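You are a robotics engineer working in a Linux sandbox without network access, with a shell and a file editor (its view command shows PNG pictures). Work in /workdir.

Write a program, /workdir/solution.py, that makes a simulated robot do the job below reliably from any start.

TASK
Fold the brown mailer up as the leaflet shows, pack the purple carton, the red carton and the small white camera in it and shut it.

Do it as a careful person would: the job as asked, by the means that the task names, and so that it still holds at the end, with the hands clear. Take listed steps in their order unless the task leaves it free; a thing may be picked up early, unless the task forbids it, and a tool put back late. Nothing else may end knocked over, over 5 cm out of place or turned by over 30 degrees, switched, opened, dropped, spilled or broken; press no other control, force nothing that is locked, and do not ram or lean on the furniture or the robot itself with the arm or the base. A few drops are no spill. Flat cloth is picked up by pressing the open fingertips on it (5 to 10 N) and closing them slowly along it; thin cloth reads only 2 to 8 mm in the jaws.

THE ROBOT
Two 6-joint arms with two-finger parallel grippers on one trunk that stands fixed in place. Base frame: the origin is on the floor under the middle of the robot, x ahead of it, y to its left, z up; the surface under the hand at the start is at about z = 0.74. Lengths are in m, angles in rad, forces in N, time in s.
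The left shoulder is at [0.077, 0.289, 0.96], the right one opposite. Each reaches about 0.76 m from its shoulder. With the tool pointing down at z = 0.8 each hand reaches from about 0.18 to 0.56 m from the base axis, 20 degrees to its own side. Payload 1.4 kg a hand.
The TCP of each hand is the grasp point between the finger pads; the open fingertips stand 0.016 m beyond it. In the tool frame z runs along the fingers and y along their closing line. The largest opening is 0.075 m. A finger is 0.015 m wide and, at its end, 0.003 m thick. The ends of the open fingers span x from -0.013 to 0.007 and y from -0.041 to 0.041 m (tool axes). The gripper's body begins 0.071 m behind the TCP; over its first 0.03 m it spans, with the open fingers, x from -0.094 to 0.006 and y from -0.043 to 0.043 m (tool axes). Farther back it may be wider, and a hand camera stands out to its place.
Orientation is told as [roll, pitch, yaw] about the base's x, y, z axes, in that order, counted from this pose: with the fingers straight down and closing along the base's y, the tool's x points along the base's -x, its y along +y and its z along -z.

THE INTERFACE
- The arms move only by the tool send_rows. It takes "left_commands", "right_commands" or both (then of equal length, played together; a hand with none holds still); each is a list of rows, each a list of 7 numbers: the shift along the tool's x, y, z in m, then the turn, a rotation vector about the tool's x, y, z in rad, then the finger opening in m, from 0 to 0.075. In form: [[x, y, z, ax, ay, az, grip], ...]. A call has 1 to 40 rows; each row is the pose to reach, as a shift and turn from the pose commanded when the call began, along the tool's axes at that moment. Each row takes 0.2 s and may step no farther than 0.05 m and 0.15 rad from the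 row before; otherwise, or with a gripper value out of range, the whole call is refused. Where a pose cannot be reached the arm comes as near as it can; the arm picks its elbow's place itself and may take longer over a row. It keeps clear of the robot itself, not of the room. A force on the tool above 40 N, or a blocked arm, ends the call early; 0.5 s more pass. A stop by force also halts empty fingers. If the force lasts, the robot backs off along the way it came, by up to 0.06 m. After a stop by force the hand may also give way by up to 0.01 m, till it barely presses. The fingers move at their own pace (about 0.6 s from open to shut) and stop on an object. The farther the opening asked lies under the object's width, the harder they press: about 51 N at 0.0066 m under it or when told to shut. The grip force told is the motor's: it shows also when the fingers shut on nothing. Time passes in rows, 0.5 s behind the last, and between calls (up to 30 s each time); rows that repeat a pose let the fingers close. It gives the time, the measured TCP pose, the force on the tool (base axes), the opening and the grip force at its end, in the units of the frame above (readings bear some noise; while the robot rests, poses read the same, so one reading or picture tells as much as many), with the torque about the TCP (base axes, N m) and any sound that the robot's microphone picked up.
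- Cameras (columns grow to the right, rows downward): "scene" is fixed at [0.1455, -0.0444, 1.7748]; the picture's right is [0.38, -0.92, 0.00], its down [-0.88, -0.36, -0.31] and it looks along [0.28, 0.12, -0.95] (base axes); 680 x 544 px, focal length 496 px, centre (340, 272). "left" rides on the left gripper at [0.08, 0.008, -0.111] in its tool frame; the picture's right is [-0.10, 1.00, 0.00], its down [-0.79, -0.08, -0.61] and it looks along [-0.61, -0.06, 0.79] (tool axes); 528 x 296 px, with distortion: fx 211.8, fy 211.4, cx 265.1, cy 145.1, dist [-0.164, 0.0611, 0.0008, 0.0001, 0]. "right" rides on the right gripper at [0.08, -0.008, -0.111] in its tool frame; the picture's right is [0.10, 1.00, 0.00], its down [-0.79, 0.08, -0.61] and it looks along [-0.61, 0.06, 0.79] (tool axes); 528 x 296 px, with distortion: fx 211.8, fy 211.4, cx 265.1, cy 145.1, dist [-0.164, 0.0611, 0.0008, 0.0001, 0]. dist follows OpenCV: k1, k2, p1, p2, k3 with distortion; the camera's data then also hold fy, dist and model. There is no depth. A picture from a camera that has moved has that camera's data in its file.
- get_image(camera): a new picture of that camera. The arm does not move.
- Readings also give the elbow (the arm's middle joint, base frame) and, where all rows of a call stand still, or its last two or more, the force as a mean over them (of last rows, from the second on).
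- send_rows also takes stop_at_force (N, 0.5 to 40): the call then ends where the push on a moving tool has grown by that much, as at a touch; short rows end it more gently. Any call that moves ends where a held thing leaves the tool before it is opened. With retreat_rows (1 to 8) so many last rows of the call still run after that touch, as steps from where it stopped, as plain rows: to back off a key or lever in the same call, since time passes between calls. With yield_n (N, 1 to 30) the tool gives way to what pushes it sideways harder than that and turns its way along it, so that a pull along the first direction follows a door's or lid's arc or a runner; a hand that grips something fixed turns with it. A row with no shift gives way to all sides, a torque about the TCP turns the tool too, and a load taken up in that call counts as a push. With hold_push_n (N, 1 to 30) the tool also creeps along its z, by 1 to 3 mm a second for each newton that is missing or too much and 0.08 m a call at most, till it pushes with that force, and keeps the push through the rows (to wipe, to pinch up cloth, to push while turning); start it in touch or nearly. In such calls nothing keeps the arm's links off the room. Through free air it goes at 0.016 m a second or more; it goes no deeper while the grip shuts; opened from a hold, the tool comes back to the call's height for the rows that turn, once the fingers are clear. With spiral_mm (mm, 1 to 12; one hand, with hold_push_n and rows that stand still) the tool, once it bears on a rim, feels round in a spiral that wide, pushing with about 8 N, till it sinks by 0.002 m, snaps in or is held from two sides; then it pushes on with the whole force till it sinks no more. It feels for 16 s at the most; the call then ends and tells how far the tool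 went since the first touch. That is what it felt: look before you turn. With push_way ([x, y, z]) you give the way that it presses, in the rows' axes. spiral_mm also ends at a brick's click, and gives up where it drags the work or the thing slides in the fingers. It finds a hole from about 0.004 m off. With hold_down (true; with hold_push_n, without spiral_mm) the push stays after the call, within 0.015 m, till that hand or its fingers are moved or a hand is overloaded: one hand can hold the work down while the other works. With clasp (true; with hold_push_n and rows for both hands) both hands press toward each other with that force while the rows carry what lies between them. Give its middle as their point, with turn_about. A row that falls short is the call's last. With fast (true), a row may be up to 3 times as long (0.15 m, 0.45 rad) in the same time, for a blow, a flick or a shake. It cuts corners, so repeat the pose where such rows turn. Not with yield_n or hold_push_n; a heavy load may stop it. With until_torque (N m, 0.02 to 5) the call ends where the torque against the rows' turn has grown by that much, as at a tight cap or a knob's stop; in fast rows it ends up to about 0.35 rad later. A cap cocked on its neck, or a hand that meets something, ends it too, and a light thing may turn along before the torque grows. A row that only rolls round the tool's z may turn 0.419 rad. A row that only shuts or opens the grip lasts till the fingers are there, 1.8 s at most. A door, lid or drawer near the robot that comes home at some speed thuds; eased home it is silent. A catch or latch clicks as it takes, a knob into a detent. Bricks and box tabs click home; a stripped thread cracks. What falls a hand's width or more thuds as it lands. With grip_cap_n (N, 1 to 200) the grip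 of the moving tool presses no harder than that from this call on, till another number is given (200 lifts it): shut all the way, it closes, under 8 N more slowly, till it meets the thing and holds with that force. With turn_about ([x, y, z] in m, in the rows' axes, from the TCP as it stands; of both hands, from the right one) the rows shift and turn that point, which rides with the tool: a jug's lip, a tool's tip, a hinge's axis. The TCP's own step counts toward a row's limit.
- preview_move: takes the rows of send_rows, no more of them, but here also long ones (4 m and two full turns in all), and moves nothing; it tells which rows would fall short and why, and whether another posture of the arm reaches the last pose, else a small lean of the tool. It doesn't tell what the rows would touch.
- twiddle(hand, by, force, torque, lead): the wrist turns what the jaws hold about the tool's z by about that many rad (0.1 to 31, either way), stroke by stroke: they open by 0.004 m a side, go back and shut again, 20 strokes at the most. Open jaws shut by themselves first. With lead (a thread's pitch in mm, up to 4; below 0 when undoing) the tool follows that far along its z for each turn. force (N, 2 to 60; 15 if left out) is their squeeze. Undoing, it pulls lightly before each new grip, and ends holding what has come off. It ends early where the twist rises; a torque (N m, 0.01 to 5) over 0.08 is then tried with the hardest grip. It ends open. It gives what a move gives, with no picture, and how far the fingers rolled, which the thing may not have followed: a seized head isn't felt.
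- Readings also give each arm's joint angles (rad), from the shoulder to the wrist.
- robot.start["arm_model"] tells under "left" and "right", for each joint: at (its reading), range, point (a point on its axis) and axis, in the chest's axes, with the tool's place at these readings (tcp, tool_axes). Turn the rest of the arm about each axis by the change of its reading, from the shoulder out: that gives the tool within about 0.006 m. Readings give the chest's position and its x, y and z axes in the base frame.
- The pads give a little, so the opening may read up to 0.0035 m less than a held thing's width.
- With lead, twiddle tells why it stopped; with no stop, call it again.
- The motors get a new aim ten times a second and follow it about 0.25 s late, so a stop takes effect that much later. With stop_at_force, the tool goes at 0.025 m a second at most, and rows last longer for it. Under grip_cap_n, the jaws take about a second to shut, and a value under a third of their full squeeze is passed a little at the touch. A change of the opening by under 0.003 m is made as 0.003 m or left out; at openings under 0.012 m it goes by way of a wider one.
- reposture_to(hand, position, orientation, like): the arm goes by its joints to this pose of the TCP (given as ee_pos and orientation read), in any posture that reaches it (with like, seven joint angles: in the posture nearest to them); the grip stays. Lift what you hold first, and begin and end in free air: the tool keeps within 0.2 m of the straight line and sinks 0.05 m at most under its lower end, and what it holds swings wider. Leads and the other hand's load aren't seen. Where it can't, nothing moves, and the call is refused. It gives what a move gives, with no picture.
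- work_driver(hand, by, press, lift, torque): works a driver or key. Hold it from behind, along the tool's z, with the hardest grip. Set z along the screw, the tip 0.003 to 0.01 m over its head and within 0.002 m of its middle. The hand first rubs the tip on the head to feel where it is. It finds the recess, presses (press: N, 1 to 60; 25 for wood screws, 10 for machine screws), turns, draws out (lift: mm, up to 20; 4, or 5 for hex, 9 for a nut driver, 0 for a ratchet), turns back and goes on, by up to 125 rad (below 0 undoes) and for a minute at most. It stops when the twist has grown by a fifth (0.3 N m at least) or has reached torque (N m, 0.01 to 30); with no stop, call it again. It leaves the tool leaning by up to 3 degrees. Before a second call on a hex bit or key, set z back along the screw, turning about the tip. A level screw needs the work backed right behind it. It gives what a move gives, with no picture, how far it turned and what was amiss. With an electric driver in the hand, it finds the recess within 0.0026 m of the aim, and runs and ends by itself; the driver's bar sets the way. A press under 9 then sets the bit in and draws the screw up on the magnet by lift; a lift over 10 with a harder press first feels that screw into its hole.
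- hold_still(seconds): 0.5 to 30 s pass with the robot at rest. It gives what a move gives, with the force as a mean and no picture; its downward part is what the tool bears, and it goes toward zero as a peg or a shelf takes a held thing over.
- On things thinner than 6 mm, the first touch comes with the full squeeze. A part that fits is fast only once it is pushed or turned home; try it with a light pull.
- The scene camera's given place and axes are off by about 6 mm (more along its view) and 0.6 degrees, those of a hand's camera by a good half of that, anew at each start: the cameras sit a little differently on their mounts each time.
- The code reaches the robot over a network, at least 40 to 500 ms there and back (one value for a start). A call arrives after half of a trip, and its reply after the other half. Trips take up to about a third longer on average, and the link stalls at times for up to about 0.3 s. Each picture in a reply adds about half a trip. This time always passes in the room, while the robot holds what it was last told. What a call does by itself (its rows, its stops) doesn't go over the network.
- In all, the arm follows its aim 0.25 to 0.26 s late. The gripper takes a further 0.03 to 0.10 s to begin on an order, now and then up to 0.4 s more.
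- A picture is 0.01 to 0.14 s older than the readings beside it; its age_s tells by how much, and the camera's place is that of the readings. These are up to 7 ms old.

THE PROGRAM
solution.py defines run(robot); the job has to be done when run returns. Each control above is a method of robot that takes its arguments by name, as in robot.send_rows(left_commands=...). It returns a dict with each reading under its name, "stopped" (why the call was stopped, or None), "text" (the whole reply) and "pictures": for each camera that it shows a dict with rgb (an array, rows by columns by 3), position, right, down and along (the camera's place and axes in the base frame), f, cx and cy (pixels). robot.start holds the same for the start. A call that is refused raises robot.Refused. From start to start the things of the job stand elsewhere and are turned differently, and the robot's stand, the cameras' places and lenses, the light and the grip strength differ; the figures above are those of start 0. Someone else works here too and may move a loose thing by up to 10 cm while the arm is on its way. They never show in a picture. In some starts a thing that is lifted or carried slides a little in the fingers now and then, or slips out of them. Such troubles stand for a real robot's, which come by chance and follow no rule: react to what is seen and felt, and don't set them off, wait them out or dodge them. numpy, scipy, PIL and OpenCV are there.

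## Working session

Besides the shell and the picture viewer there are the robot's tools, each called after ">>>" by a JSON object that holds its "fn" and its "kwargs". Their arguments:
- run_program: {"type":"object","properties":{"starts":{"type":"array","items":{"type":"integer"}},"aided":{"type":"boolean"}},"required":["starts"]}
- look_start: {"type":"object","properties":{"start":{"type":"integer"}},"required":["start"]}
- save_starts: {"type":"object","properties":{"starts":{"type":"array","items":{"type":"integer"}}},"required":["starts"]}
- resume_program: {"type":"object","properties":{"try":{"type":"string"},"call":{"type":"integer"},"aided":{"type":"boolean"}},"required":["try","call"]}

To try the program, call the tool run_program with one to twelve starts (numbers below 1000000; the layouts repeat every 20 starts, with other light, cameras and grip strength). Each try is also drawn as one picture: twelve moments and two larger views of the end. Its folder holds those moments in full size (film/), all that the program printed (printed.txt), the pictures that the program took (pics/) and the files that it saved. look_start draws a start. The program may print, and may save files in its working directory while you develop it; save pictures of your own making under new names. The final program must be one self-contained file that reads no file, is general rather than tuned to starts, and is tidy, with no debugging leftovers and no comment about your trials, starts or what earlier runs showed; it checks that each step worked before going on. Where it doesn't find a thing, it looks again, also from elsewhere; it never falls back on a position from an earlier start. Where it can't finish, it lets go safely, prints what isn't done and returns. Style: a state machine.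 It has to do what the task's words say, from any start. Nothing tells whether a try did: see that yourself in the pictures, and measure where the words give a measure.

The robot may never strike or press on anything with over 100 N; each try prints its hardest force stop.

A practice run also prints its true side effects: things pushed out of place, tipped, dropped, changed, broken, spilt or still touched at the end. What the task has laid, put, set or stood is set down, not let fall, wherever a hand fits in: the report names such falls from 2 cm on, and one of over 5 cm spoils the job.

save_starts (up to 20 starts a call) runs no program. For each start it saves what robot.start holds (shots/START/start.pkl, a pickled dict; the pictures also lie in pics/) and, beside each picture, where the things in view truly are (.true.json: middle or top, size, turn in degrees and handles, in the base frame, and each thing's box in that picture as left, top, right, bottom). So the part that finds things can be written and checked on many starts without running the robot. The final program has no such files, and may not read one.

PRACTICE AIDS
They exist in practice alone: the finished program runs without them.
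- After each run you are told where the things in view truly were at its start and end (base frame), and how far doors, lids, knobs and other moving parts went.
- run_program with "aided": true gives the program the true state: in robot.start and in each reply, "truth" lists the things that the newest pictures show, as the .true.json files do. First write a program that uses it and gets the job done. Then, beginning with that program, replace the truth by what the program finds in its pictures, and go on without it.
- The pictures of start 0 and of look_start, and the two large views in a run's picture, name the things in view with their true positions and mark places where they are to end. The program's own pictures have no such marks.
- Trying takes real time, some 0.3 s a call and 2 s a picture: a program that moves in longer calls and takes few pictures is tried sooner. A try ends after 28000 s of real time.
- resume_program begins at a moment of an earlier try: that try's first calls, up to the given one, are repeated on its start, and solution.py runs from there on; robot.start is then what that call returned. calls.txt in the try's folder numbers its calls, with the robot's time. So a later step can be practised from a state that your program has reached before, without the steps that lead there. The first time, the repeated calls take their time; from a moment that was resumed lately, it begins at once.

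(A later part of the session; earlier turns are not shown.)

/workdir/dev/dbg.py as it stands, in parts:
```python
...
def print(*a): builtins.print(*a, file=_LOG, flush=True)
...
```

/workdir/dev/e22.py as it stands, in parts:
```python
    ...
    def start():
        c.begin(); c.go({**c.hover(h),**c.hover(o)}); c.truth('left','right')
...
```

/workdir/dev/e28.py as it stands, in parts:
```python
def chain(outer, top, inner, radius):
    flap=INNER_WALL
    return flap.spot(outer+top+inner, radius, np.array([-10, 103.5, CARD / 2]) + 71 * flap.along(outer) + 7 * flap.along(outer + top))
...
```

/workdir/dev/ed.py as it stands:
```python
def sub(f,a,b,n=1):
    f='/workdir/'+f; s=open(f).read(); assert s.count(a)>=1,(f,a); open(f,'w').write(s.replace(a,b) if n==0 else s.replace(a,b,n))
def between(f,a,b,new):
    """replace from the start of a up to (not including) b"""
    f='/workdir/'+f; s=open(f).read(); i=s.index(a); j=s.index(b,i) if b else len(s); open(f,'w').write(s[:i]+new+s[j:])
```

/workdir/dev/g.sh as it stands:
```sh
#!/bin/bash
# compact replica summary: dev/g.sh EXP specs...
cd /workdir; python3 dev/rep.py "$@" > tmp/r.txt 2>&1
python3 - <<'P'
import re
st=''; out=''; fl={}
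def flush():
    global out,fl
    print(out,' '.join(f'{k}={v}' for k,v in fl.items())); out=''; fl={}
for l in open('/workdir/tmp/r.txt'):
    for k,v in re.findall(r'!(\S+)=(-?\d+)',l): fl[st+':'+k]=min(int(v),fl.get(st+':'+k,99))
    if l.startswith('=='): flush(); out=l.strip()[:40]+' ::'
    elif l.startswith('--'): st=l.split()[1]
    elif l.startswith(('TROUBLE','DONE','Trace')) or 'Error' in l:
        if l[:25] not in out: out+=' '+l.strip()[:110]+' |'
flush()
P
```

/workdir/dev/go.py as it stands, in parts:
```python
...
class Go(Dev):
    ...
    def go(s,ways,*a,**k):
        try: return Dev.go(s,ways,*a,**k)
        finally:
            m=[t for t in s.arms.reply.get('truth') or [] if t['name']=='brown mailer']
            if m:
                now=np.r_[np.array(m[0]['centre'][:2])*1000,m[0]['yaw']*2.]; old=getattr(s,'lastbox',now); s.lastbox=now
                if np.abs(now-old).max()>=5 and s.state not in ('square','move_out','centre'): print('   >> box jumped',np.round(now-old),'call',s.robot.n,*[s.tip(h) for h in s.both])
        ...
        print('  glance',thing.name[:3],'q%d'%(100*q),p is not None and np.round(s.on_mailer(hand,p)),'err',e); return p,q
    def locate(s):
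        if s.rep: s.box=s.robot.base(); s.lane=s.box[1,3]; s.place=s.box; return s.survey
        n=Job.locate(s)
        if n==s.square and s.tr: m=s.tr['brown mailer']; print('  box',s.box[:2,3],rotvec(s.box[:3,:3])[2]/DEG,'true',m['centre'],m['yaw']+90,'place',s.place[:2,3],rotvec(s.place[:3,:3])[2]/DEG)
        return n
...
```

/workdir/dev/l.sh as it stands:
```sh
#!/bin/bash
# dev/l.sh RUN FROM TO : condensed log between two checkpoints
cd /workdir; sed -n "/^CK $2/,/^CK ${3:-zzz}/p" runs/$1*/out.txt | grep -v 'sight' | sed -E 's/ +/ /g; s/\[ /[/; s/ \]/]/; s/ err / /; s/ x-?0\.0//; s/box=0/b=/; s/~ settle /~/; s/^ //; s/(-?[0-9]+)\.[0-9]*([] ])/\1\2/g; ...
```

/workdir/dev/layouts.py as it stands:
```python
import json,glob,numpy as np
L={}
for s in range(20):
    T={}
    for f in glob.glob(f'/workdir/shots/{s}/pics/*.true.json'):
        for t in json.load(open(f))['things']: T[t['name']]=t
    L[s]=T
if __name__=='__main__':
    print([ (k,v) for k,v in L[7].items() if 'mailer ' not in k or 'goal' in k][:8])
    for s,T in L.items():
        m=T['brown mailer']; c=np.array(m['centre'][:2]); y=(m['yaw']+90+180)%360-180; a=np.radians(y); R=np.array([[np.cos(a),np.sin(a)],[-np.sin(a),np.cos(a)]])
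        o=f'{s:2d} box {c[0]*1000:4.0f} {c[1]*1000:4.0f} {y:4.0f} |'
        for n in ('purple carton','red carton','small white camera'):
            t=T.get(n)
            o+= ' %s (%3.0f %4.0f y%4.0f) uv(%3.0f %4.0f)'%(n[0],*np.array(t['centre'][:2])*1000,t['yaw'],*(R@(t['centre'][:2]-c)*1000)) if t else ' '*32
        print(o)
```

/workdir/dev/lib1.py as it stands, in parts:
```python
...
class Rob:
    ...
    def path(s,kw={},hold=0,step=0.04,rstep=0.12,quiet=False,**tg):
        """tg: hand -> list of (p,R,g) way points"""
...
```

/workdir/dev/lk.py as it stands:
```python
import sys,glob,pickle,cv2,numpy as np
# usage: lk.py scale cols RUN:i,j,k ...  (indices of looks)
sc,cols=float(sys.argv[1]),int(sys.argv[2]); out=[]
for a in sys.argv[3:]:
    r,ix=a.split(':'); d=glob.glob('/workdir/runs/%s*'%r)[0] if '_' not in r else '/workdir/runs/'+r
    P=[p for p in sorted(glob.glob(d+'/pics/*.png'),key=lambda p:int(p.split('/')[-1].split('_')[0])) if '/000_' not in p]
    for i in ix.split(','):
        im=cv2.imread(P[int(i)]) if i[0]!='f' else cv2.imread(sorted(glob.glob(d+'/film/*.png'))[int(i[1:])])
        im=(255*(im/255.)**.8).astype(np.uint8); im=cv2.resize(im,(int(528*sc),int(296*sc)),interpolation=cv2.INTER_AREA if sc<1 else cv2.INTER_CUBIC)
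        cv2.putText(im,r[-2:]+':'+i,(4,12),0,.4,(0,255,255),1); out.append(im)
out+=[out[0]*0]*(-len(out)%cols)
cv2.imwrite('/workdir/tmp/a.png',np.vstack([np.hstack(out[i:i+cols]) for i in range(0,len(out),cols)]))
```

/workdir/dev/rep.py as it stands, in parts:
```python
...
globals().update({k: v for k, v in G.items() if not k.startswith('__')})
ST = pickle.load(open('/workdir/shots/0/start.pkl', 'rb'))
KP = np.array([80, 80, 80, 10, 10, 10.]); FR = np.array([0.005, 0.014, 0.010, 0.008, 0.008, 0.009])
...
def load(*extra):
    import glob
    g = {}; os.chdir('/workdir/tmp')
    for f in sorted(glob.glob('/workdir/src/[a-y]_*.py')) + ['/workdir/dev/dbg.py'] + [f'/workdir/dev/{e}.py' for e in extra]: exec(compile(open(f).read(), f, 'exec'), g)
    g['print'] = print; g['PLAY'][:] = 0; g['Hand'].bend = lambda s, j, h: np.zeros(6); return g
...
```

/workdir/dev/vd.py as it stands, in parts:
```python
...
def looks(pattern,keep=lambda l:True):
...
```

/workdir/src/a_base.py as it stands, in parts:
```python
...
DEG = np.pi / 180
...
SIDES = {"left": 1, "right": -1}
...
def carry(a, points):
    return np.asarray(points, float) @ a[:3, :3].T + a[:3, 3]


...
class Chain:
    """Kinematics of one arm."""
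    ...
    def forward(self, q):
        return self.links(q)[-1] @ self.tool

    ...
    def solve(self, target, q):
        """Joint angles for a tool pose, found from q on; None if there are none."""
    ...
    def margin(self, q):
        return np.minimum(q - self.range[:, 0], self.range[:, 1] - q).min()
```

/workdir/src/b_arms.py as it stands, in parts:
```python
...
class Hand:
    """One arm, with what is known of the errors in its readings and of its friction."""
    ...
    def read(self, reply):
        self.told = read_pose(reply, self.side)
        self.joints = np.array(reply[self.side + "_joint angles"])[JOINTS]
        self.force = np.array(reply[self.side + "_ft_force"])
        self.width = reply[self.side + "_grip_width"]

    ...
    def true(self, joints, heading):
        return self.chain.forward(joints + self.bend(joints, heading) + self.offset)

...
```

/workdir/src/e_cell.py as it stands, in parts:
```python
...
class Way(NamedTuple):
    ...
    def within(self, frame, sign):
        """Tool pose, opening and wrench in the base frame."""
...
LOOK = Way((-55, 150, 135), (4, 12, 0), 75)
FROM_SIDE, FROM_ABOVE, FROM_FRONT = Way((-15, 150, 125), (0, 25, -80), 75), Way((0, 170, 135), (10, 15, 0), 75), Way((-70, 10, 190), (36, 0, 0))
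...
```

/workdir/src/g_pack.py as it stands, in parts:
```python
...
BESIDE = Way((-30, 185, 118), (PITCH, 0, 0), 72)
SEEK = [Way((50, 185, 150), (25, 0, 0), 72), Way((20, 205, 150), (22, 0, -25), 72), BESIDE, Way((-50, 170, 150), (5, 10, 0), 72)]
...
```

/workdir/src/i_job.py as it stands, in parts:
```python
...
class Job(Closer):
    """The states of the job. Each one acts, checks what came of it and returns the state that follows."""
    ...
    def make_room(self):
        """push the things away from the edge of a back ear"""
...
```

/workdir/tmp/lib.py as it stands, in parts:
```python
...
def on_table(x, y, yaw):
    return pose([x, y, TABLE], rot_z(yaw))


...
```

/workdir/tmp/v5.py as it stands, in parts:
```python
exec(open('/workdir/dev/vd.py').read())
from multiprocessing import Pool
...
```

```bash
cd /workdir && cat > tmp/r0.py <<'E'
exec(open('/workdir/dev/vd.py').read())
st=pickle.load(open('/workdir/shots/0/start.pkl','rb'))
for n,w in [('SIDE',FROM_SIDE),('ABOVE',FROM_ABOVE),('FRONT',FROM_FRONT),('BESIDE',BESIDE),('LOOK',LOOK)]+[('SEEK%d'%i,w) for i,w in enumerate(SEEK)]:
    out=[]
    for side in SIDES:
        h=Hand(side,st); m=[]
        for x,y,yaw in product((.39,.415),(-.06,0,.06,.13),(0,-14)):
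            T=w.within(on_table(x,y,yaw*DEG),h.sign)[0]; q=h.chain.solve(T,h.aim); m.append((-1,x,y,yaw) if q is None else (round(min(h.chain.margin(q),q[2]-.4),2),x,y,yaw))
        out.append(sorted(m)[:2])
    print(n,str(out).replace('np.float64',''))
E
python3 tmp/r0.py
```

```text
SIDE [[((0.33), 0.415, 0.13, -14), ((0.35), 0.39, 0.13, -14)], [((0.62), 0.415, -0.06, 0), ((0.66), 0.39, -0.06, 0)]]
ABOVE [[((0.48), 0.415, 0.13, -14), ((0.53), 0.39, 0.13, -14)], [((0.71), 0.415, -0.06, 0), ((0.72), 0.415, 0.13, 0)]]
FRONT [[((0.66), 0.39, -0.06, 0), ((0.67), 0.415, -0.06, 0)], [(-1, 0.415, 0.13, -14), ((-0.0), 0.39, 0.13, -14)]]
BESIDE [[((0.59), 0.39, 0.13, 0), ((0.61), 0.39, 0.06, 0)], [((0.53), 0.39, -0.06, -14), ((0.61), 0.39, -0.06, 0)]]
LOOK [[((0.48), 0.415, 0.13, -14), ((0.52), 0.39, 0.13, -14)], [((0.63), 0.415, 0.13, 0), ((0.65), 0.415, -0.06, 0)]]
SEEK0 [[((0.78), 0.415, -0.06, -14), ((0.83), 0.39, -0.06, -14)], [((0.69), 0.415, 0.13, -14), ((0.71), 0.39, 0.13, -14)]]
SEEK1 [[((0.77), 0.415, -0.06, -14), ((0.8), 0.415, -0.06, 0)], [((0.66), 0.415, 0.13, -14), ((0.67), 0.39, 0.13, -14)]]
SEEK2 [[((0.59), 0.39, 0.13, 0), ((0.61), 0.39, 0.06, 0)], [((0.53), 0.39, -0.06, -14), ((0.61), 0.39, -0.06, 0)]]
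SEEK3 [[((0.44), 0.415, 0.13, -14), ((0.47), 0.39, 0.13, -14)], [((0.57), 0.415, 0.13, 0), ((0.59), 0.415, -0.06, 0)]]
```

>>> {"fn": "run_program", "kwargs": {"starts": [4], "aided": true}}

```text
start 4: the program ran to its end; ended at 748 s after 496 calls; force stops 1, the hardest at 57 N; side effects: co bottle0 tipped; co bottle0 was pushed out of place; picture: runs/074_start4/film.png
truly, at the start (base frame, m): brown mailer middle [0.253, 0.078, 0.741], turned -94.0 degrees; purple carton middle [0.454, -0.128, 0.748], turned -73.0 degrees; brown mailer inside top [0.257, 0.078, 0.743], turned -94.0 degrees; red carton middle [0.616, -0.132, 0.748], turned -89.0 degrees; small white camera middle [0.466, 0.305, 0.754], turned -89.0 degrees; brown mailer left back ear middle [0.357, 0.199, 0.741], turned to 0.0 degrees (shut 90.0, open 0.0); brown mailer right back ear middle [0.339, -0.056, 0.741], turned to 0.0 degrees (shut 90.0, open 0.0); brown mailer left outer wall middle [0.262, 0.217, 0.741], turned to 0.0 degrees (shut 90.0, open 0.0); brown mailer right wall top middle [0.24, -0.099, 0.741], turned to 0.0 degrees (shut 90.0, open 0.0); brown mailer right outer wall middle [0.243, -0.06, 0.741], turned to 0.0 degrees (shut 90.0, open 0.0); brown mailer left wall top middle [0.265, 0.256, 0.741], turned to 0.0 degrees (shut 90.0, open 0.0); brown mailer right inner wall middle [0.238, -0.137, 0.741], turned to 0.0 degrees (shut 90.0, open 0.0); brown mailer left inner wall middle [0.268, 0.294, 0.741], turned to 0.0 degrees (shut 90.0, open 0.0); brown mailer left lid wing middle [0.453, 0.183, 0.741], turned to 0.0 degrees (shut 90.0, open 0.0); brown mailer right lid wing middle [0.437, -0.053, 0.741], turned to 0.0 degrees (shut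 90.0, open 0.0); travel bottle middle [0.445, -0.22, 0.782], turned -115.0 degrees
truly, at the end (base frame, m): brown mailer left wall top middle [0.4, 0.096, 0.813], turned to 85.1 degrees (shut 90.0, open 0.0); brown mailer right wall top middle [0.39, -0.104, 0.812], turned to 93.6 degrees (shut 90.0, open 0.0); brown mailer right front ear middle [0.356, -0.103, 0.776], turned to 89.6 degrees (shut 90.0, open 0.0); brown mailer left front ear middle [0.366, 0.097, 0.776], turned to 89.6 degrees (shut 90.0, open 0.0); brown mailer right outer wall middle [0.39, -0.108, 0.777], turned to 89.6 degrees (shut 90.0, open 0.0); brown mailer right lid wing middle [0.392, -0.097, 0.784], turned to 89.2 degrees (shut 90.0, open 0.0); brown mailer left outer wall middle [0.4, 0.099, 0.777], turned to 89.6 degrees (shut 90.0, open 0.0); brown mailer left lid wing middle [0.401, 0.088, 0.784], turned to 89.2 degrees (shut 90.0, open 0.0); brown mailer left inner wall middle [0.4, 0.092, 0.778], turned to 94.3 degrees (shut 90.0, open 0.0); brown mailer right inner wall middle [0.39, -0.101, 0.777], turned to 85.8 degrees (shut 90.0, open 0.0); brown mailer lid middle [0.396, -0.004, 0.81], turned to 91.4 degrees (shut 90.0, open 0.0); brown mailer front wall middle [0.333, -0.001, 0.777], turned to 89.4 degrees (shut 90.0, open 0.0); brown mailer tuck flap middle [0.336, -0.002, 0.776], turned to 88.2 degrees (shut 90.0, open 0.0); folded red t-shirt middle [0.303, -0.308, 0.771], turned -89.0 degrees; travel bottle middle [0.469, -0.21, 0.754], turned -60.0 degrees; travel bottle middle [0.445, -0.278, 0.782], turned -65.0 degrees
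truly, parts that move: brown mailer left back ear turns from 90 (shut) to 0 (open) degrees: 0 at the start, 0 to 172 on the way, 89.6 at the end; brown mailer right back ear turns from 90 (shut) to 0 (open) degrees: 0 at the start, 0 to 172 on the way, 89.6 at the end; brown mailer left outer wall turns from 90 (shut) to 0 (open) degrees: 0 at the start, -0.9 to 90.6 on the way, 89.6 at the end; brown mailer right wall top turns from 90 (shut) to 0 (open) degrees: 0 at the start, -1.7 to 98.9 on the way, 93.6 at the end; brown mailer right outer wall turns from 90 (shut) to 0 (open) degrees: 0 at the start, 0 to 90.4 on the way, 89.6 at the end; brown mailer left wall top turns from 90 (shut) to 0 (open) degrees: 0 at the start, -0.6 to 88.5 on the way, 85.1 at the end; brown mailer right inner wall turns from 90 (shut) to 0 (open) degrees: 0 at the start, 0 to 98.3 on the way, 85.8 at the end; brown mailer left inner wall turns from 90 (shut) to 0 (open) degrees: 0 at the start, 0 to 114.7 on the way, 94.3 at the end
DONE
```

```bash
cd /workdir && cat > dev/v.sh <<'E'
#!/bin/bash
# vision summary of a run: dev/v.sh RUN [FROM] [TO]
cd /workdir; sed -n "/^CK ${2:-locate}/,/^CK ${3:-zzz}/p" runs/$1*/out.txt | grep -E '^CK|see |glance|TROUBLE|DONE|\*\*|belief|in jaws|fit [1-9]|>>|held' | sed -E 's/^CK ([a-z_0-9]*) ([0-9]*) t=.*/\1@\2/; s/ +/ /g; s/(err \[[^]]*\]).*/\1/; s/see (left|right) //; s/(left|right) //g; s/'"'"'//g; s/\{\} //; s/\[ /[/g; s/ \]/]/g; s/\. / /g; s/\.\]/]/g; s/moved /m/; s/ err / /; s/glance //; s/; the commanded.*//' | cut -c1-130 | paste -sd' '
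E
chmod +x dev/v.sh; dev/v.sh 074; python3 - <<'E'
import pickle
m,L=pickle.load(open('/workdir/runs/074_start4/looks.pkl','rb'))
old=None
for i,l in enumerate(L):
    b=[(k,t['centre'],t.get('tilt')) for k,t in l['truth'].items() if 'bottle' in k]
    if b!=old: print(i,l['n'],l['state'],l['tag'],b)
    old=b
E
```

```text
locate_@0 square_@8 square_1@20 square_2@32 survey_@35  belief [3.2442 6.584 0.4982]  m3 [1.2 0.8 -0] crease_side_l@58  m1 [1.2 0.3 -0] front_wall_l@73   fit 1 0.3 3.7  {front: 80/79} m4 [-1.3 1.5 -0.3] front_ear_l@101  {front ear: 92/92} m1 [-1.7 0.3 -0.4] make_room_l@113  sma q69 [92 239] [1 -1 2]  sma q70 [93 242] [3 2 4] back_ear_l@117  {back ear: 98/99} m2 [-2.1 1 -0.6] change_hands_l@135  m1 [-2.1 0.5 -0.6] crease_side_r@141  ** STOP stopped in row 4 (hand): the force on the tool passed its limit at 57 N (the readings are from after the  m2 [-1.8 0.3 -0.4] front_ear_r@159  {front ear: 92/92} m2 [-1.7 -0.4 -0.3] make_room_r@169  pur q94 [101 202] [4 -1 1]  pur q76 [99 203] [1 -2 -0] make_room_r1@178  pur q94 [103 211] [4 -1 1]  red q95 [223 194] [4 -2 1] back_ear_r@182  {back ear: 99/172} m2 [-1.2 0.1 -0.2] back_wall_r@200  m4 [-2.3 0.4 -0.9]   fit 1 0.2 9.7  {back: 87/92} m10 [-1.8 -1.5 0.8] clamp_r@223  >> box jumped [5 3 -6] call 236 [18.2 109.6 51] [2.9 93.3 6.2]   fit 1 0.3 15.6  {front: 91/92, back: 93/92, front ear: 92/92, back ear: 98/99} m16 [2 0.2 0.8] side_up_l@242 side_over_l@251  ** STOP stopped in row 23 (hand): the held thing the tool  m9 [1.4 -1.3 0.3] side_up_r@271 side_over_r@280  ** STOP stopped in row 8 (hand): the held thing the tool  >> box jumped [3 8 0] call 294 [19.6 112.9 17.1] [15.9 89.7 15.1]  m19 [0.9 0.7 0.1] move_out_l@300  m22 [2.5 -0.4 1.2] wing_l@306  m5 [1.9 -2.4 -0.4]  >> box jumped [0 6 0] call 325 [-8.6 173.8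 134.5] [-6.3 91.8 54.5]   fit 1 0.5 13.1  {wing: 98/98} m13 [2.6 0.1 0.7] wing_r@331  m6 [1.1 -1.5 -0.5]   fit 1 0.4 4.8  {wing: 114/98} m5 [1.7 -0.4 -0.1] fill_l3@358  pur q89 [82 210] [2 -1 0]  pur q85 [81 211] [1 -2 -1] held None False  pur q76 [68 186] [4 -2 -1]  pur q92 [65 186] [0 -2 -0]  pur q47 [60 168] [-6 10 21]   in jaws 0.5 [-5.8005 17.845 21.4885] held [32 -0 0] True   fit 1 0.4 1.4  m1 [2 -0.3 -0.2] fill_l2@385  red q92 [199 199] [2 -2 -1]  red q87 [202 196] [6 -0 -0]  red q60 [200 188] [3 1 0]   in jaws 0.6 [-2.3062 7.9587 1.1938] held [32 -0 0] True   fit 1 0.4 0.9  m1 [2.3 -0.3 -0.3] fill_l1@403  sma q81 [87 243] [1 2 3]  sma q73 [88 244] [2 3 4] held None False  sma q75 [61 183] [-4 2 -0]  sma q80 [64 183] [-0 2 -0]  sma q46 [67 186] [1 -1 -5]   in jaws 0.5 [2.9087 2.4899 -5.5711] held [32 -0 0] True   fit 1 0.5 3.8  m4 [0.9 0.7 0.2] centre_l@430  m11 [1.7 -0.5 0.7] centre_l1@442 shut_l@442  {lid: 86/91} m13 [-0.9 -0.9 0.4] shut_l1@469  {lid: 91/91} m2 [-0.3 -1.8 0.5] DONE 
0 4 locate sight [('travel bottle', [0.445, -0.22, 0.782], 0)]
3 8 locate sight [('travel bottle', [0.503, -0.22, 0.782], 0)]
8 34 square sight [('travel bottle', [0.445, -0.22, 0.782], 0)]
31 159 crease_side see [('travel bottle', [0.463, -0.2, 0.754], 90)]
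34 173 make_room find [('travel bottle', [0.503, -0.22, 0.782], 0)]
44 300 side_over see [('travel bottle', [0.445, -0.278, 0.782], 0)]
47 328 wing see [('travel bottle', [0.469, -0.21, 0.754], 90)]
52 361 fill find [('travel bottle', [0.503, -0.22, 0.782], 0)]
60 390 fill find [('travel bottle', [0.503, -0.278, 0.782], 0), ('bottle caddy', [0.59, -0.26, 0.756], 0)]
64 406 fill find [('travel bottle', [0.469, -0.21, 0.754], 90), ('bottle caddy', [0.59, -0.26, 0.756], 0)]
73 496 shut see [('travel bottle', [0.503, -0.22, 0.782], 0), ('bottle caddy', [0.59, -0.26, 0.756], 0)]
```

```bash
cd /workdir && dev/l.sh 074 locate survey 200 | cut -c1-900; dev/l.sh 074 crease_side_r front_ear_r 200; python3 dev/lk.py 1 2 074:30,31,51,52,73,72
```

```text
CK locate_ 0 t=0|. free 281 299.0|box [0 0] -3 true [0.253, 0.078, 0] -4 place [0 0] 0.0
square_ 8 t=4|. square [144 -4 3]
square_1 20 t=17|. square [128 -3 0]
square_2 32 t=30|. square [-6 -0 -0]
survey_ 35 t=31
CK crease_side_r 141 t=200|** STOP stopped in row 4 (right hand): the force on the tool passed its limit at 57 N (the readings are from after the|touch 1 [-12 251 1] [-12 184 1] 67 lBE=117|rocked [-10 242 27] [-10 180 3] 0 rinner=23|touch 1 [-14 255 1] [-14 185 2] 69 rinner=6 rT=-2|rocked [-13 240 36] [-13 179 4] 0 rinner=33|. fit 0 0 2.0|see right {} moved 2 [-1 0 -0] rinner=12
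front_ear_r 159 t=225
```

View /workdir/tmp/a.png

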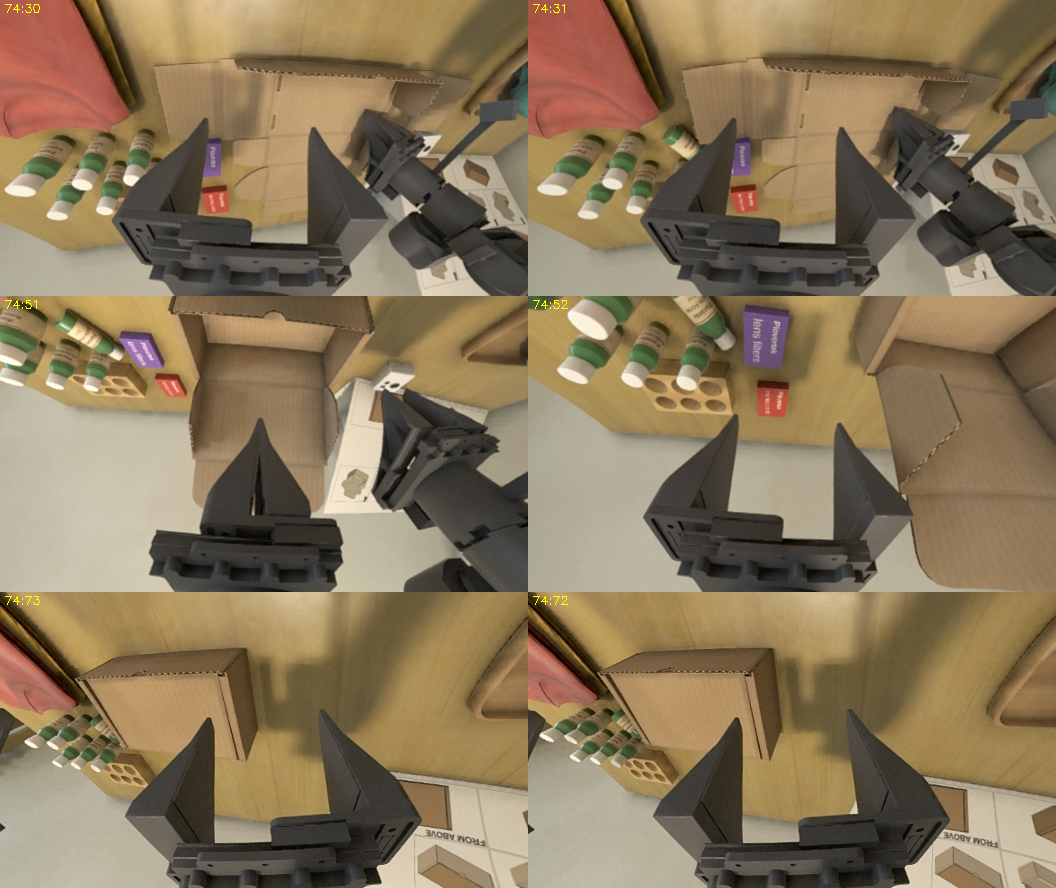

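```bash
cd /workdir && grep -E "box \[|free" runs/074*/out.txt | head -3; grep -n "bottle" dev/rep.py dev/st.py dev/layouts.py | cut -c1-260; python3 - <<'E'
import json,glob
for s in range(20):
    T={}
    B=[]
    for f in glob.glob(f'/workdir/shots/{s}/pics/*.true.json'):
        for t in json.load(open(f))['things']:
            if 'bottle' in t['name']: B.append((t['name'][:8],*t['centre'][:2],*t['size']))
            T[t['name']]=t
    m=T['brown mailer']['centre']; sh=T.get('folded red t-shirt',{}).get('centre'); tr=[t['centre'] for k,t in T.items() if 'tray' in k]
    print(s,m[:2],round(T['brown mailer']['yaw']+90),'shirt',sh and sh[:2],'tray',tr and tr[0][:2],sorted(set(B))[:2])
E
```

```text
   . free 281.0 299.0
  box [0.2583 0.0758] -3.1226758701605277 true [0.253, 0.078, 0.741] -4.0 place [0.402  0.0668] 0.0
   free* flap=106 lid=64 front=90
dev/rep.py:51:        w += geom('shirts', boxpts((xt - .115, xt + .115), (yt - .095, yt + .095), (.74, .782)), (60, 60, 200), st) + geom('bottles', boxpts((xt + .127, xt + .215), (yt - .043, yt + .103), (.74, .824)), (90, 160, 90), st)
dev/rep.py:78:            L, R, T = [[n for n in s.meshes if f(n)] for f in (lambda n: n[0] == 'L', lambda n: n[0] == 'R', lambda n: n in ('shelf', 'shirts', 'bottles', 'tray', 'teal', 'leaflet'))]
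dev/st.py:23:    return {'shelf': boxpts((-.075, .17), (-.44, .44), (.8, .855)), 'shirts': boxpts((xt - .115, xt + .115), (yt - .095, yt + .095), (.74, .782)), 'bottles': boxpts((xt + .127, xt + .215), (yt - .043, yt + .103), (.74, .824)),
0 [0.294, 0.017] -2 shirt None tray [] []
1 [0.402, 0.128] 4 shirt [0.353, -0.258] tray [] [('travel b', 0.495, -0.286, 0.029, 0.029, 0.084)]
2 [0.278, 0.034] -6 shirt [0.303, -0.358] tray [] [('travel b', 0.445, -0.386, 0.029, 0.029, 0.084), ('travel b', 0.445, -0.328, 0.029, 0.029, 0.084)]
3 [0.386, 0.123] -2 shirt [0.353, -0.258] tray [] [('travel b', 0.495, -0.228, 0.029, 0.029, 0.084), ('travel b', 0.495, -0.17, 0.029, 0.029, 0.084)]
4 [0.253, 0.078] -4 shirt None tray [] [('travel b', 0.445, -0.22, 0.029, 0.029, 0.084)]
5 [0.325, -0.016] 7 shirt None tray [] [('travel b', 0.495, -0.32, 0.029, 0.029, 0.084)]
6 [0.33, -0.051] 2 shirt None tray [] [('travel b', 0.445, -0.37, 0.029, 0.029, 0.084)]
7 [0.314, -0.009] -14 shirt None tray [] []
8 [0.334, 0.05] 0 shirt None tray [] []
9 [0.437, -0.04] 6 shirt [0.403, -0.408] tray [] []
10 [0.421, 0.022] -1 shirt [0.353, -0.358] tray [] [('travel b', 0.495, -0.27, 0.029, 0.029, 0.084)]
11 [0.369, 0.002] -2 shirt None tray [] [('travel b', 0.495, -0.32, 0.029, 0.029, 0.084)]
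12 [0.276, 0.034] -11 shirt [0.303, -0.358] tray [] [('travel b', 0.445, -0.386, 0.029, 0.029, 0.084), ('travel b', 0.445, -0.328, 0.029, 0.029, 0.084)]
13 [0.321, 0.004] -3 shirt [0.303, -0.358] tray [] [('travel b', 0.445, -0.328, 0.029, 0.029, 0.084), ('travel b', 0.445, -0.27, 0.029, 0.029, 0.084)]
14 [0.259, 0.011] 2 shirt [0.303, -0.408] tray [] [('travel b', 0.445, -0.378, 0.029, 0.029, 0.084), ('travel b', 0.445, -0.32, 0.029, 0.029, 0.084)]
15 [0.322, 0.05] 7 shirt [0.353, -0.308] tray [] [('travel b', 0.495, -0.22, 0.029, 0.029, 0.084)]
16 [0.357, 0.079] -1 shirt [0.303, -0.308] tray [] [('travel b', 0.445, -0.336, 0.029, 0.029, 0.084), ('travel b', 0.445, -0.278, 0.029, 0.029, 0.084)]
17 [0.34, 0.06] -9 shirt [0.303, -0.358] tray [] [('travel b', 0.445, -0.386, 0.029, 0.029, 0.084), ('travel b', 0.445, -0.328, 0.029, 0.029, 0.084)]
18 [0.331, 0.048] -13 shirt [0.353, -0.358] tray [] []
19 [0.269, 0.058] 17 shirt [0.303, -0.308] tray [] [('travel b', 0.445, -0.336, 0.029, 0.029, 0.084), ('travel b', 0.445, -0.278, 0.029, 0.029, 0.084)]
```

```bash
cd /workdir && python3 - <<'E'
import sys; sys.path.insert(0,'dev')
from ed import *
sub('dev/go.py','''    def locate(s):''','''    def make_room(s): return s.back_ear if s.rep else Job.make_room(s)
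    def locate(s):''')
E
sed -n 44,56p dev/rep.py | cut -c1-330; sed -n 76,84p dev/rep.py | cut -c1-300; tail -16 dev/rep.py | cut -c1-260;  time dev/g.sh go "s=4,0.060,x=.402,STOP='move_out'" "s=12,0.016,x=.408,yaw=-13,STOP='move_out'"
```

```text
            for n, p in BODY.items(): x += geom(c + n, carry(T, p * MM), (70, 70, 70), rob)
            for sg in (1, -1):
                x += f'<body name="{h}f{sg}" gravcomp="1"><inertial pos="{S(T[:3, 3])}" mass=".05" diaginertia="1e-5 1e-5 1e-5"/><joint name="{h}f{sg}" type="slide" axis="{S(T[:3, 1] * sg)}" range="0 .0375" armature=".3" damping="60"/>'
                x += ''.join(geom(f'{c}{"tip" if i == 0 else "fin"}{"+" if sg * SIDES[h] > 0 else "-"}', carry(T, p * [1, sg, 1] * MM), (60, 60, 60) if i else (40, 40, 120), rob) for i, p in enumerate(FING)) + '</body>'
            return x + '</body>' * 6
        st = 'contype="1" conaffinity="6"'
        w = f'<geom name="table" type="plane" size="2 2 .1" pos="0 0 .74" friction="{mu}" priority="1" {st}/>' + geom('shelf', boxpts((-.075, .17), (-.44, .44), (.8, .855)), (120, 120, 120), st)
        w += geom('shirts', boxpts((xt - .115, xt + .115), (yt - .095, yt + .095), (.74, .782)), (60, 60, 200), st) + geom('bottles', boxpts((xt + .127, xt + .215), (yt - .043, yt + .103), (.74, .824)), (90, 160, 90), st)
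        w += geom('tray', boxpts((xt - .123, xt + .123), (yt + .677, yt + .94), (.74, .775)), (40, 80, 120), st) + geom('teal', boxpts((xt - .06, xt + .08), (yt + .72, yt + .9), (.74, .84)), (130, 130, 20), st)
        if 0: w += geom('leaflet', np.array([[xt + a, yt + b, c] for a, c in ((.28, .74), (.43, .995), (.43, .74)) for b in (.51, .94)]), (220, 220, 220), st)
        for n, (p, sz) in (items or {}).items():
            w += f'<body name="{n}" pos="{S([p[0], p[1], TABLE + sz[2] / 2])}" euler="0 0 {p[2]}"><freejoint/>' + geom(n, boxpts(*[(-a / 2, a / 2) for a in sz]), (160, 60, 160), 'contype="2" conaffinity="7" mass=".04" friction=".5"') + '</body>'
        w += panel('base') + arm('left') + arm('right')
        m = s.m
        if not hasattr(s, 'pairs'):
            L, R, T = [[n for n in s.meshes if f(n)] for f in (lambda n: n[0] == 'L', lambda n: n[0] == 'R', lambda n: n in ('shelf', 'shirts', 'bottles', 'tray', 'teal', 'leaflet'))]
            s.pairs = [(a, b, .025 if any(x[1:] in ('j4', 'j5', 'fore') for x in (a, b)) else .010) for a in L for b in R] + [(a, b, .012) for a in L + R for b in T]
            s.pid = np.array([(m.geom(a).id, m.geom(b).id) for a, b, _ in s.pairs]); s.d2 = mujoco.MjData(m); s.arm = [n for n in L + R if n[1:4] != 'tip']
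        s.d2.qpos[:] = s.d.qpos
        for h in SIDES: s.d2.qpos[s.ja[h]] = s.q[h] - s.ch[h].at
        mujoco.mj_kinematics(m, s.d2); a, b = s.pid.T
        for d in (s.d, s.d2):
                su['items'] = {n: ((max(T[n]['centre'][0], .485), T[n]['centre'][1], (T[n]['yaw'] + 90) * DEG), sz) for n, sz in (('purple carton', (.075, .048, .016)), ('red carton', (.075, .048, .016)), ('small white camera', (.062, .052, .028)))}
            elif kv[:2] == 'x=': b[0] = float(kv[2:])
            elif kv[:4] == 'yaw=': b[2] = float(kv[4:])
            elif kv[0].isupper(): g[kv.split('=')[0]] = eval(kv.split('=')[1])
            else: su[kv.split('=')[0]] = eval(kv.split('=')[1].replace(';', ','))
        if g.get('BOXED') and g.get('FROM') in ('wing', 'fill', 'shut') and 'angles' not in su: su['angles'] = dict(g['BOXED'], wing=0 if g['FROM'] == 'wing' else 92)
        su.update(box=b); su.setdefault('yt', b[1] - .39); r = Rep(**su); print('==', spec)
        try: g['run'](r)
        except (g['Trouble'], AssertionError) as e: print('TROUBLE', e, [f.lineno for f in traceback.extract_tb(e.__traceback__) if 'src/f' in f.filename or 'dev/r' in f.filename][1:])
        finally:
            if i == 0: r.save(g.get('COLS', 4))
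if __name__ == '__main__':
    with multiprocessing.Pool(2) as p:
        for o in p.imap(one, list(enumerate(sys.argv[2:] or ['0.04']))): print(o, end='')
 
== s=4,0.060,x=.402,STOP='move_out' :: TROUBLE back_ear it has not been possible to fold a back ear in     box 402 59 z-0 yaw 1 |  | Rtip+/back:3 | crease_side_r:Rtip+~shirts=10 crease_side_r:Rfin+~shirts=0
== s=12,0.016,x=.408,yaw=-13,STOP='move_ :: TROUBLE side_over the tabs of the right side do not click in     box 421 6 z-0 yaw -4 |  | | crease_side_r:Rfin+~shirts=2 crease_side_r:Rtip+~shirts=11 side_up_r:Rtip+~shirts=8 side_up_r:Rfin+~shirts=0
real	1m27.194s
user	2m51.454s
sys	0m0.140s
```

```bash
cd /workdir && grep -n "kv\[:2\] == 's='" -A4 dev/rep.py | cut -c1-400; grep -n "^FING\|^BODY" -A1 dev/rep.py | cut -c1-420; cat dev/st.py | cut -c1-240; python3 - <<'E'
import pickle,numpy as np
np.set_printoptions(precision=1,suppress=True)
exec(open('/workdir/dev/vd.py').read())
M=pickle.load(open('/workdir/runs/074_start4/moves.pkl','rb')); model,L=pickle.load(open('/workdir/runs/074_start4/looks.pkl','rb'))
ch=Chain(model['right'],np.array([0,0,.96]))
for m in M:
    if 141<m[0]<148: print(m[0],m[2],carry(ch.forward(m[7]),(0,-.0375,.016))*1000,m[8])
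E
sed -n 142,146p runs/074*/calls.txt | cut -c1-200
```

```text
177:            elif kv[:2] == 's=':
178-                sys.path.insert(0, '/workdir/dev'); from layouts import L; T = L[int(kv[2:])]; b[1] = T['brown mailer']['centre'][1]; su['yt'] = b[1] - .39
179-                su['items'] = {n: ((max(T[n]['centre'][0], .485), T[n]['centre'][1], (T[n]['yaw'] + 90) * DEG), sz) for n, sz in (('purple carton', (.075, .048, .016)), ('red carton', (.075, .048, .016)), ('small white camera', (.062, .052, .028)))}
180-            elif kv[:2] == 'x=': b[0] = float(kv[2:])
181-            elif kv[:4] == 'yaw=': b[2] = float(kv[4:])
16:FING = [np.array(fsec(16, -5) + fsec(0, -12)), np.array(fsec(0, -12) + fsec(-8, -27) + fsec(-38, -55) + fsec(-58, -94) + fsec(-68, -94))]
17:BODY = {'rail': boxpts((-94, 6), (-43, 43), (-85, -70)), 'cyl': cyl((-44, 0, -141), (0, 0, 1), 31, 56), 'cam': boxpts((72, 102), (-20, 20), (-136, -106)), 'brk': boxpts((-14, 80), (-12, 12), (-140, -125))}
18-from scipy.optimize import nnls
"""Static clearance checks: from st import *;  clear(y, L=(tip,angles,opening,finger,push), R=..., angles={})"""
import sys; sys.path.insert(0, '/workdir/dev')
from rep import *
import rep as _r
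g = _r.load(); stance = g['stance']
CH = {h: Chain(ST['arm_model'][h], np.array([0, 0, .96])) for h in SIDES}
def parts(h, q, w):
    ch = CH[h]; P, A, T = ch.points, ch.axes, ch.tool; L = ch.links(q); tool = L[-1] @ T
    o = {'fore': carry(L[2], cyl((P[2] + P[3]) / 2 + [0, 0, .03], P[3] - P[2], .035, .13)), 'j4': carry(L[3], cyl(P[3], A[3], .032, .035)), 'j5': carry(L[3], cyl(P[4] + unit(P[4] - P[5]) * [1, 1, 0] * .03, A[4], .03, .03))}
    for n, p in BODY.items(): o[n] = carry(tool, p * MM)
    for sg in (1, -1): o['fin' + ('+' if sg * SIDES[h] > 0 else '-')] = carry(tool, (FING[1] * MM + [0, w / 2, 0]) * [1, sg, 1])
    return o
def ik(h, box, st):
    T, w, push = stance(box, SIDES[h], *st); ch = CH[h]
    q = ch.solve(pose([.3, SIDES[h] * .2, .93], DOWN), ch.at); T0 = ch.forward(q); d = gap(T0, T)
    for f in (.34, .67, 1):
        q = ch.solve(T0 @ nudge(d * f), q)
        if q is None: return None
    qc = q + ch.jacobian(q)[1].T @ push / (KP / 1.1)
    return q, qc, w
def room(y, xt):
    yt = y - .39
    return {'shelf': boxpts((-.075, .17), (-.44, .44), (.8, .855)), 'shirts': boxpts((xt - .115, xt + .115), (yt - .095, yt + .095), (.74, .782)), 'bottles': boxpts((xt + .127, xt + .215), (yt - .043, yt + .103), (.74, .824)),
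            'tray': boxpts((xt - .123, xt + .123), (yt + .677, yt + .94), (.74, .775)), 'teal': boxpts((xt - .06, xt + .08), (yt + .72, yt + .9), (.74, .84)), 'leaflet': np.array([[xt + a, yt + b, c] for a, c in ((.28, .74), (.43, .995), (.
def dist(A, B, cut=.06):
    d = max((A.min(0) - B.max(0)).max(), (B.min(0) - A.max(0)).max())
    return d if d > cut else hulldist(A, B)
def clear(y, L=None, R=None, angles=None, x=.369, xt=.303, skip=()):
    """Smallest spare margin in mm (joint margin counts 200 mm/rad over 0.06) and what sets it."""
    box = on_table(x, y, 0); S = {}; res = []
    for h, st in (('left', L), ('right', R)):
        if st is None: continue
        s = ik(h, box, st)
        if s is None: return -99, h + ' no IK'
        q, qc, w = s; m = np.minimum(q - CH[h].range[:, 0], CH[h].range[:, 1] - q); res.append(((m.min() - .06) * 200, f'{h[0]} j{m.argmin() + 1}'))
        S[h] = (parts(h, q, w), parts(h, qc, w)); obs = room(y, xt)
        if angles is not None:
            F = panel_frames(box, {n: angles.get(n, angles.get(n.split(' ', 1)[-1], 0)) for n in PANELS})
            obs.update({n: carry(F[n], [[*p, z] for p in PANELS[n][3] for z in (0, CARD * MM)]) for n in PANELS if n not in skip})
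        for a, A in S[h][0].items():
            if 'fin' not in a: res.append((A[:, 2].min() * 1000 - 750, f'{h[0]}{a}~table'))
            res += [(dist(A, B) * 1000 - (8 if b not in PANELS else 2), f'{h[0]}{a}~{b}') for b, B in obs.items()]
    if len(S) == 2:
        for k in (0, 1):
            res += [(dist(A, B) * 1000 - (25 if {a, b} & {'j4', 'j5', 'fore'} else 10), f'l{a}~r{b}') for a, A in S['left'][k].items() for b, B in S['right'][k].items()]
    m, n = min(res); return round(m), n
def show(tag, ys=(-.055, .04, .135), **k): print(tag, *['%4d %-16s' % clear(y, **k) for y in ys])
142 right [ 393.4 -187.8  816.7] [0.4 0.  1. ]
143 right [ 387.2 -193.5  753.1] [-0.8  1.2  3.4]
147 right [ 391.3 -193.4  740.1] [ 3.6 -1.2  9.7]
142 201.9 s send_rows
143 202.9 s send_rows
144 204.5 s send_rows
145 205.2 s reposture_to
146 206.0 s reposture_to
```

```bash
cd /workdir && for d in runs/067* runs/071* runs/074*; do echo $d $(grep -m1 " free " $d/out.txt) $(grep -m1 "box \[" $d/out.txt | sed -E 's/(\.[0-9]{3})[0-9]*/\1/g') $(grep -m1 belief $d/out.txt| sed -E 's/(\.[0-9])[0-9]*/\1/g'); done; python3 - <<'E'
import pickle,glob
for d in sorted(glob.glob('/workdir/runs/07[14]*')):
    m,L=pickle.load(open(d+'/looks.pkl','rb')); T=L[-1]['truth']
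    print(d[-10:],[(k,t['centre'],t.get('size'),t.get('yaw')) for k,t in T.items() if 'mailer' not in k and 'now' not in t and 'carton' not in k and 'camera' not in k and 'travel' not in k], [l['tbox'][:2,3] for l in L if l['tbox'] is not None][:1])
E
```

```text
runs/067_start1 . free 279.0 301.0 box [0.406 0.125] 4.655 true [0.402, 0.128, 0.741] 4.0 place [0.402 0.114] 0.0 belief err [ 0.2 -0.3 0.0]
runs/067_start12 . free 277.0 307.0 box [0.282 0.028] -12.107 true [0.276, 0.034, 0.741] -11.0 place [0.409 0.013] -14.000
runs/067_start15 . free 309.0 275.0 box [0.335 0.049 ] 6.088 true [0.322, 0.05, 0.741] 7.0 place [0.402 0.066] 0.0
runs/067_start4 . free 281.0 299.0 box [0.258 0.075] -3.089 true [0.253, 0.078, 0.741] -4.0 place [0.402 0.066] 0.0
runs/067_start6 . free 265.0 323.0 box [ 0.324 -0.055] 0.075 true [0.33, -0.051, 0.741] 2.0 place [ 0.407 -0.080] -9.999
runs/067_start9 . free 305.0 289.0 box [ 0.439 -0.044] 4.763 true [0.437, -0.04, 0.741] 6.0 place [ 0.402 -0.036] 0.0 belief err [ 0.6 -3.8 -0.9]
runs/071_start12 . free 277.0 307.0 box [0.282 0.029 ] -12.027 true [0.276, 0.034, 0.741] -11.0 place [0.408 0.014 ] -12.999 belief err [ 3.6 -10.7 -2.5]
runs/071_start15 . free 309.0 275.0 box [0.335 0.049 ] 6.178 true [0.322, 0.05, 0.741] 7.0 place [0.402 0.066] 0.0 belief err [12.2 -5.8 -0.6]
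runs/071_start4 . free 281.0 299.0 box [0.258 0.076] -3.200 true [0.253, 0.078, 0.741] -4.0 place [0.402 0.067] 0.0 belief err [3.2 5.9 0.5]
runs/071_start6 . free 265.0 325.0 box [ 0.325 -0.056] 0.109 true [0.33, -0.051, 0.741] 2.0 place [ 0.407 -0.081] -9.999
runs/074_start4 . free 281.0 299.0 box [0.258 0.075] -3.122 true [0.253, 0.078, 0.741] -4.0 place [0.402 0.066] 0.0 belief err [3.2 6.5 0.4]Traceback (most recent call last):
  File "<stdin>", line 4, in <module>
KeyError: 'centre'
```

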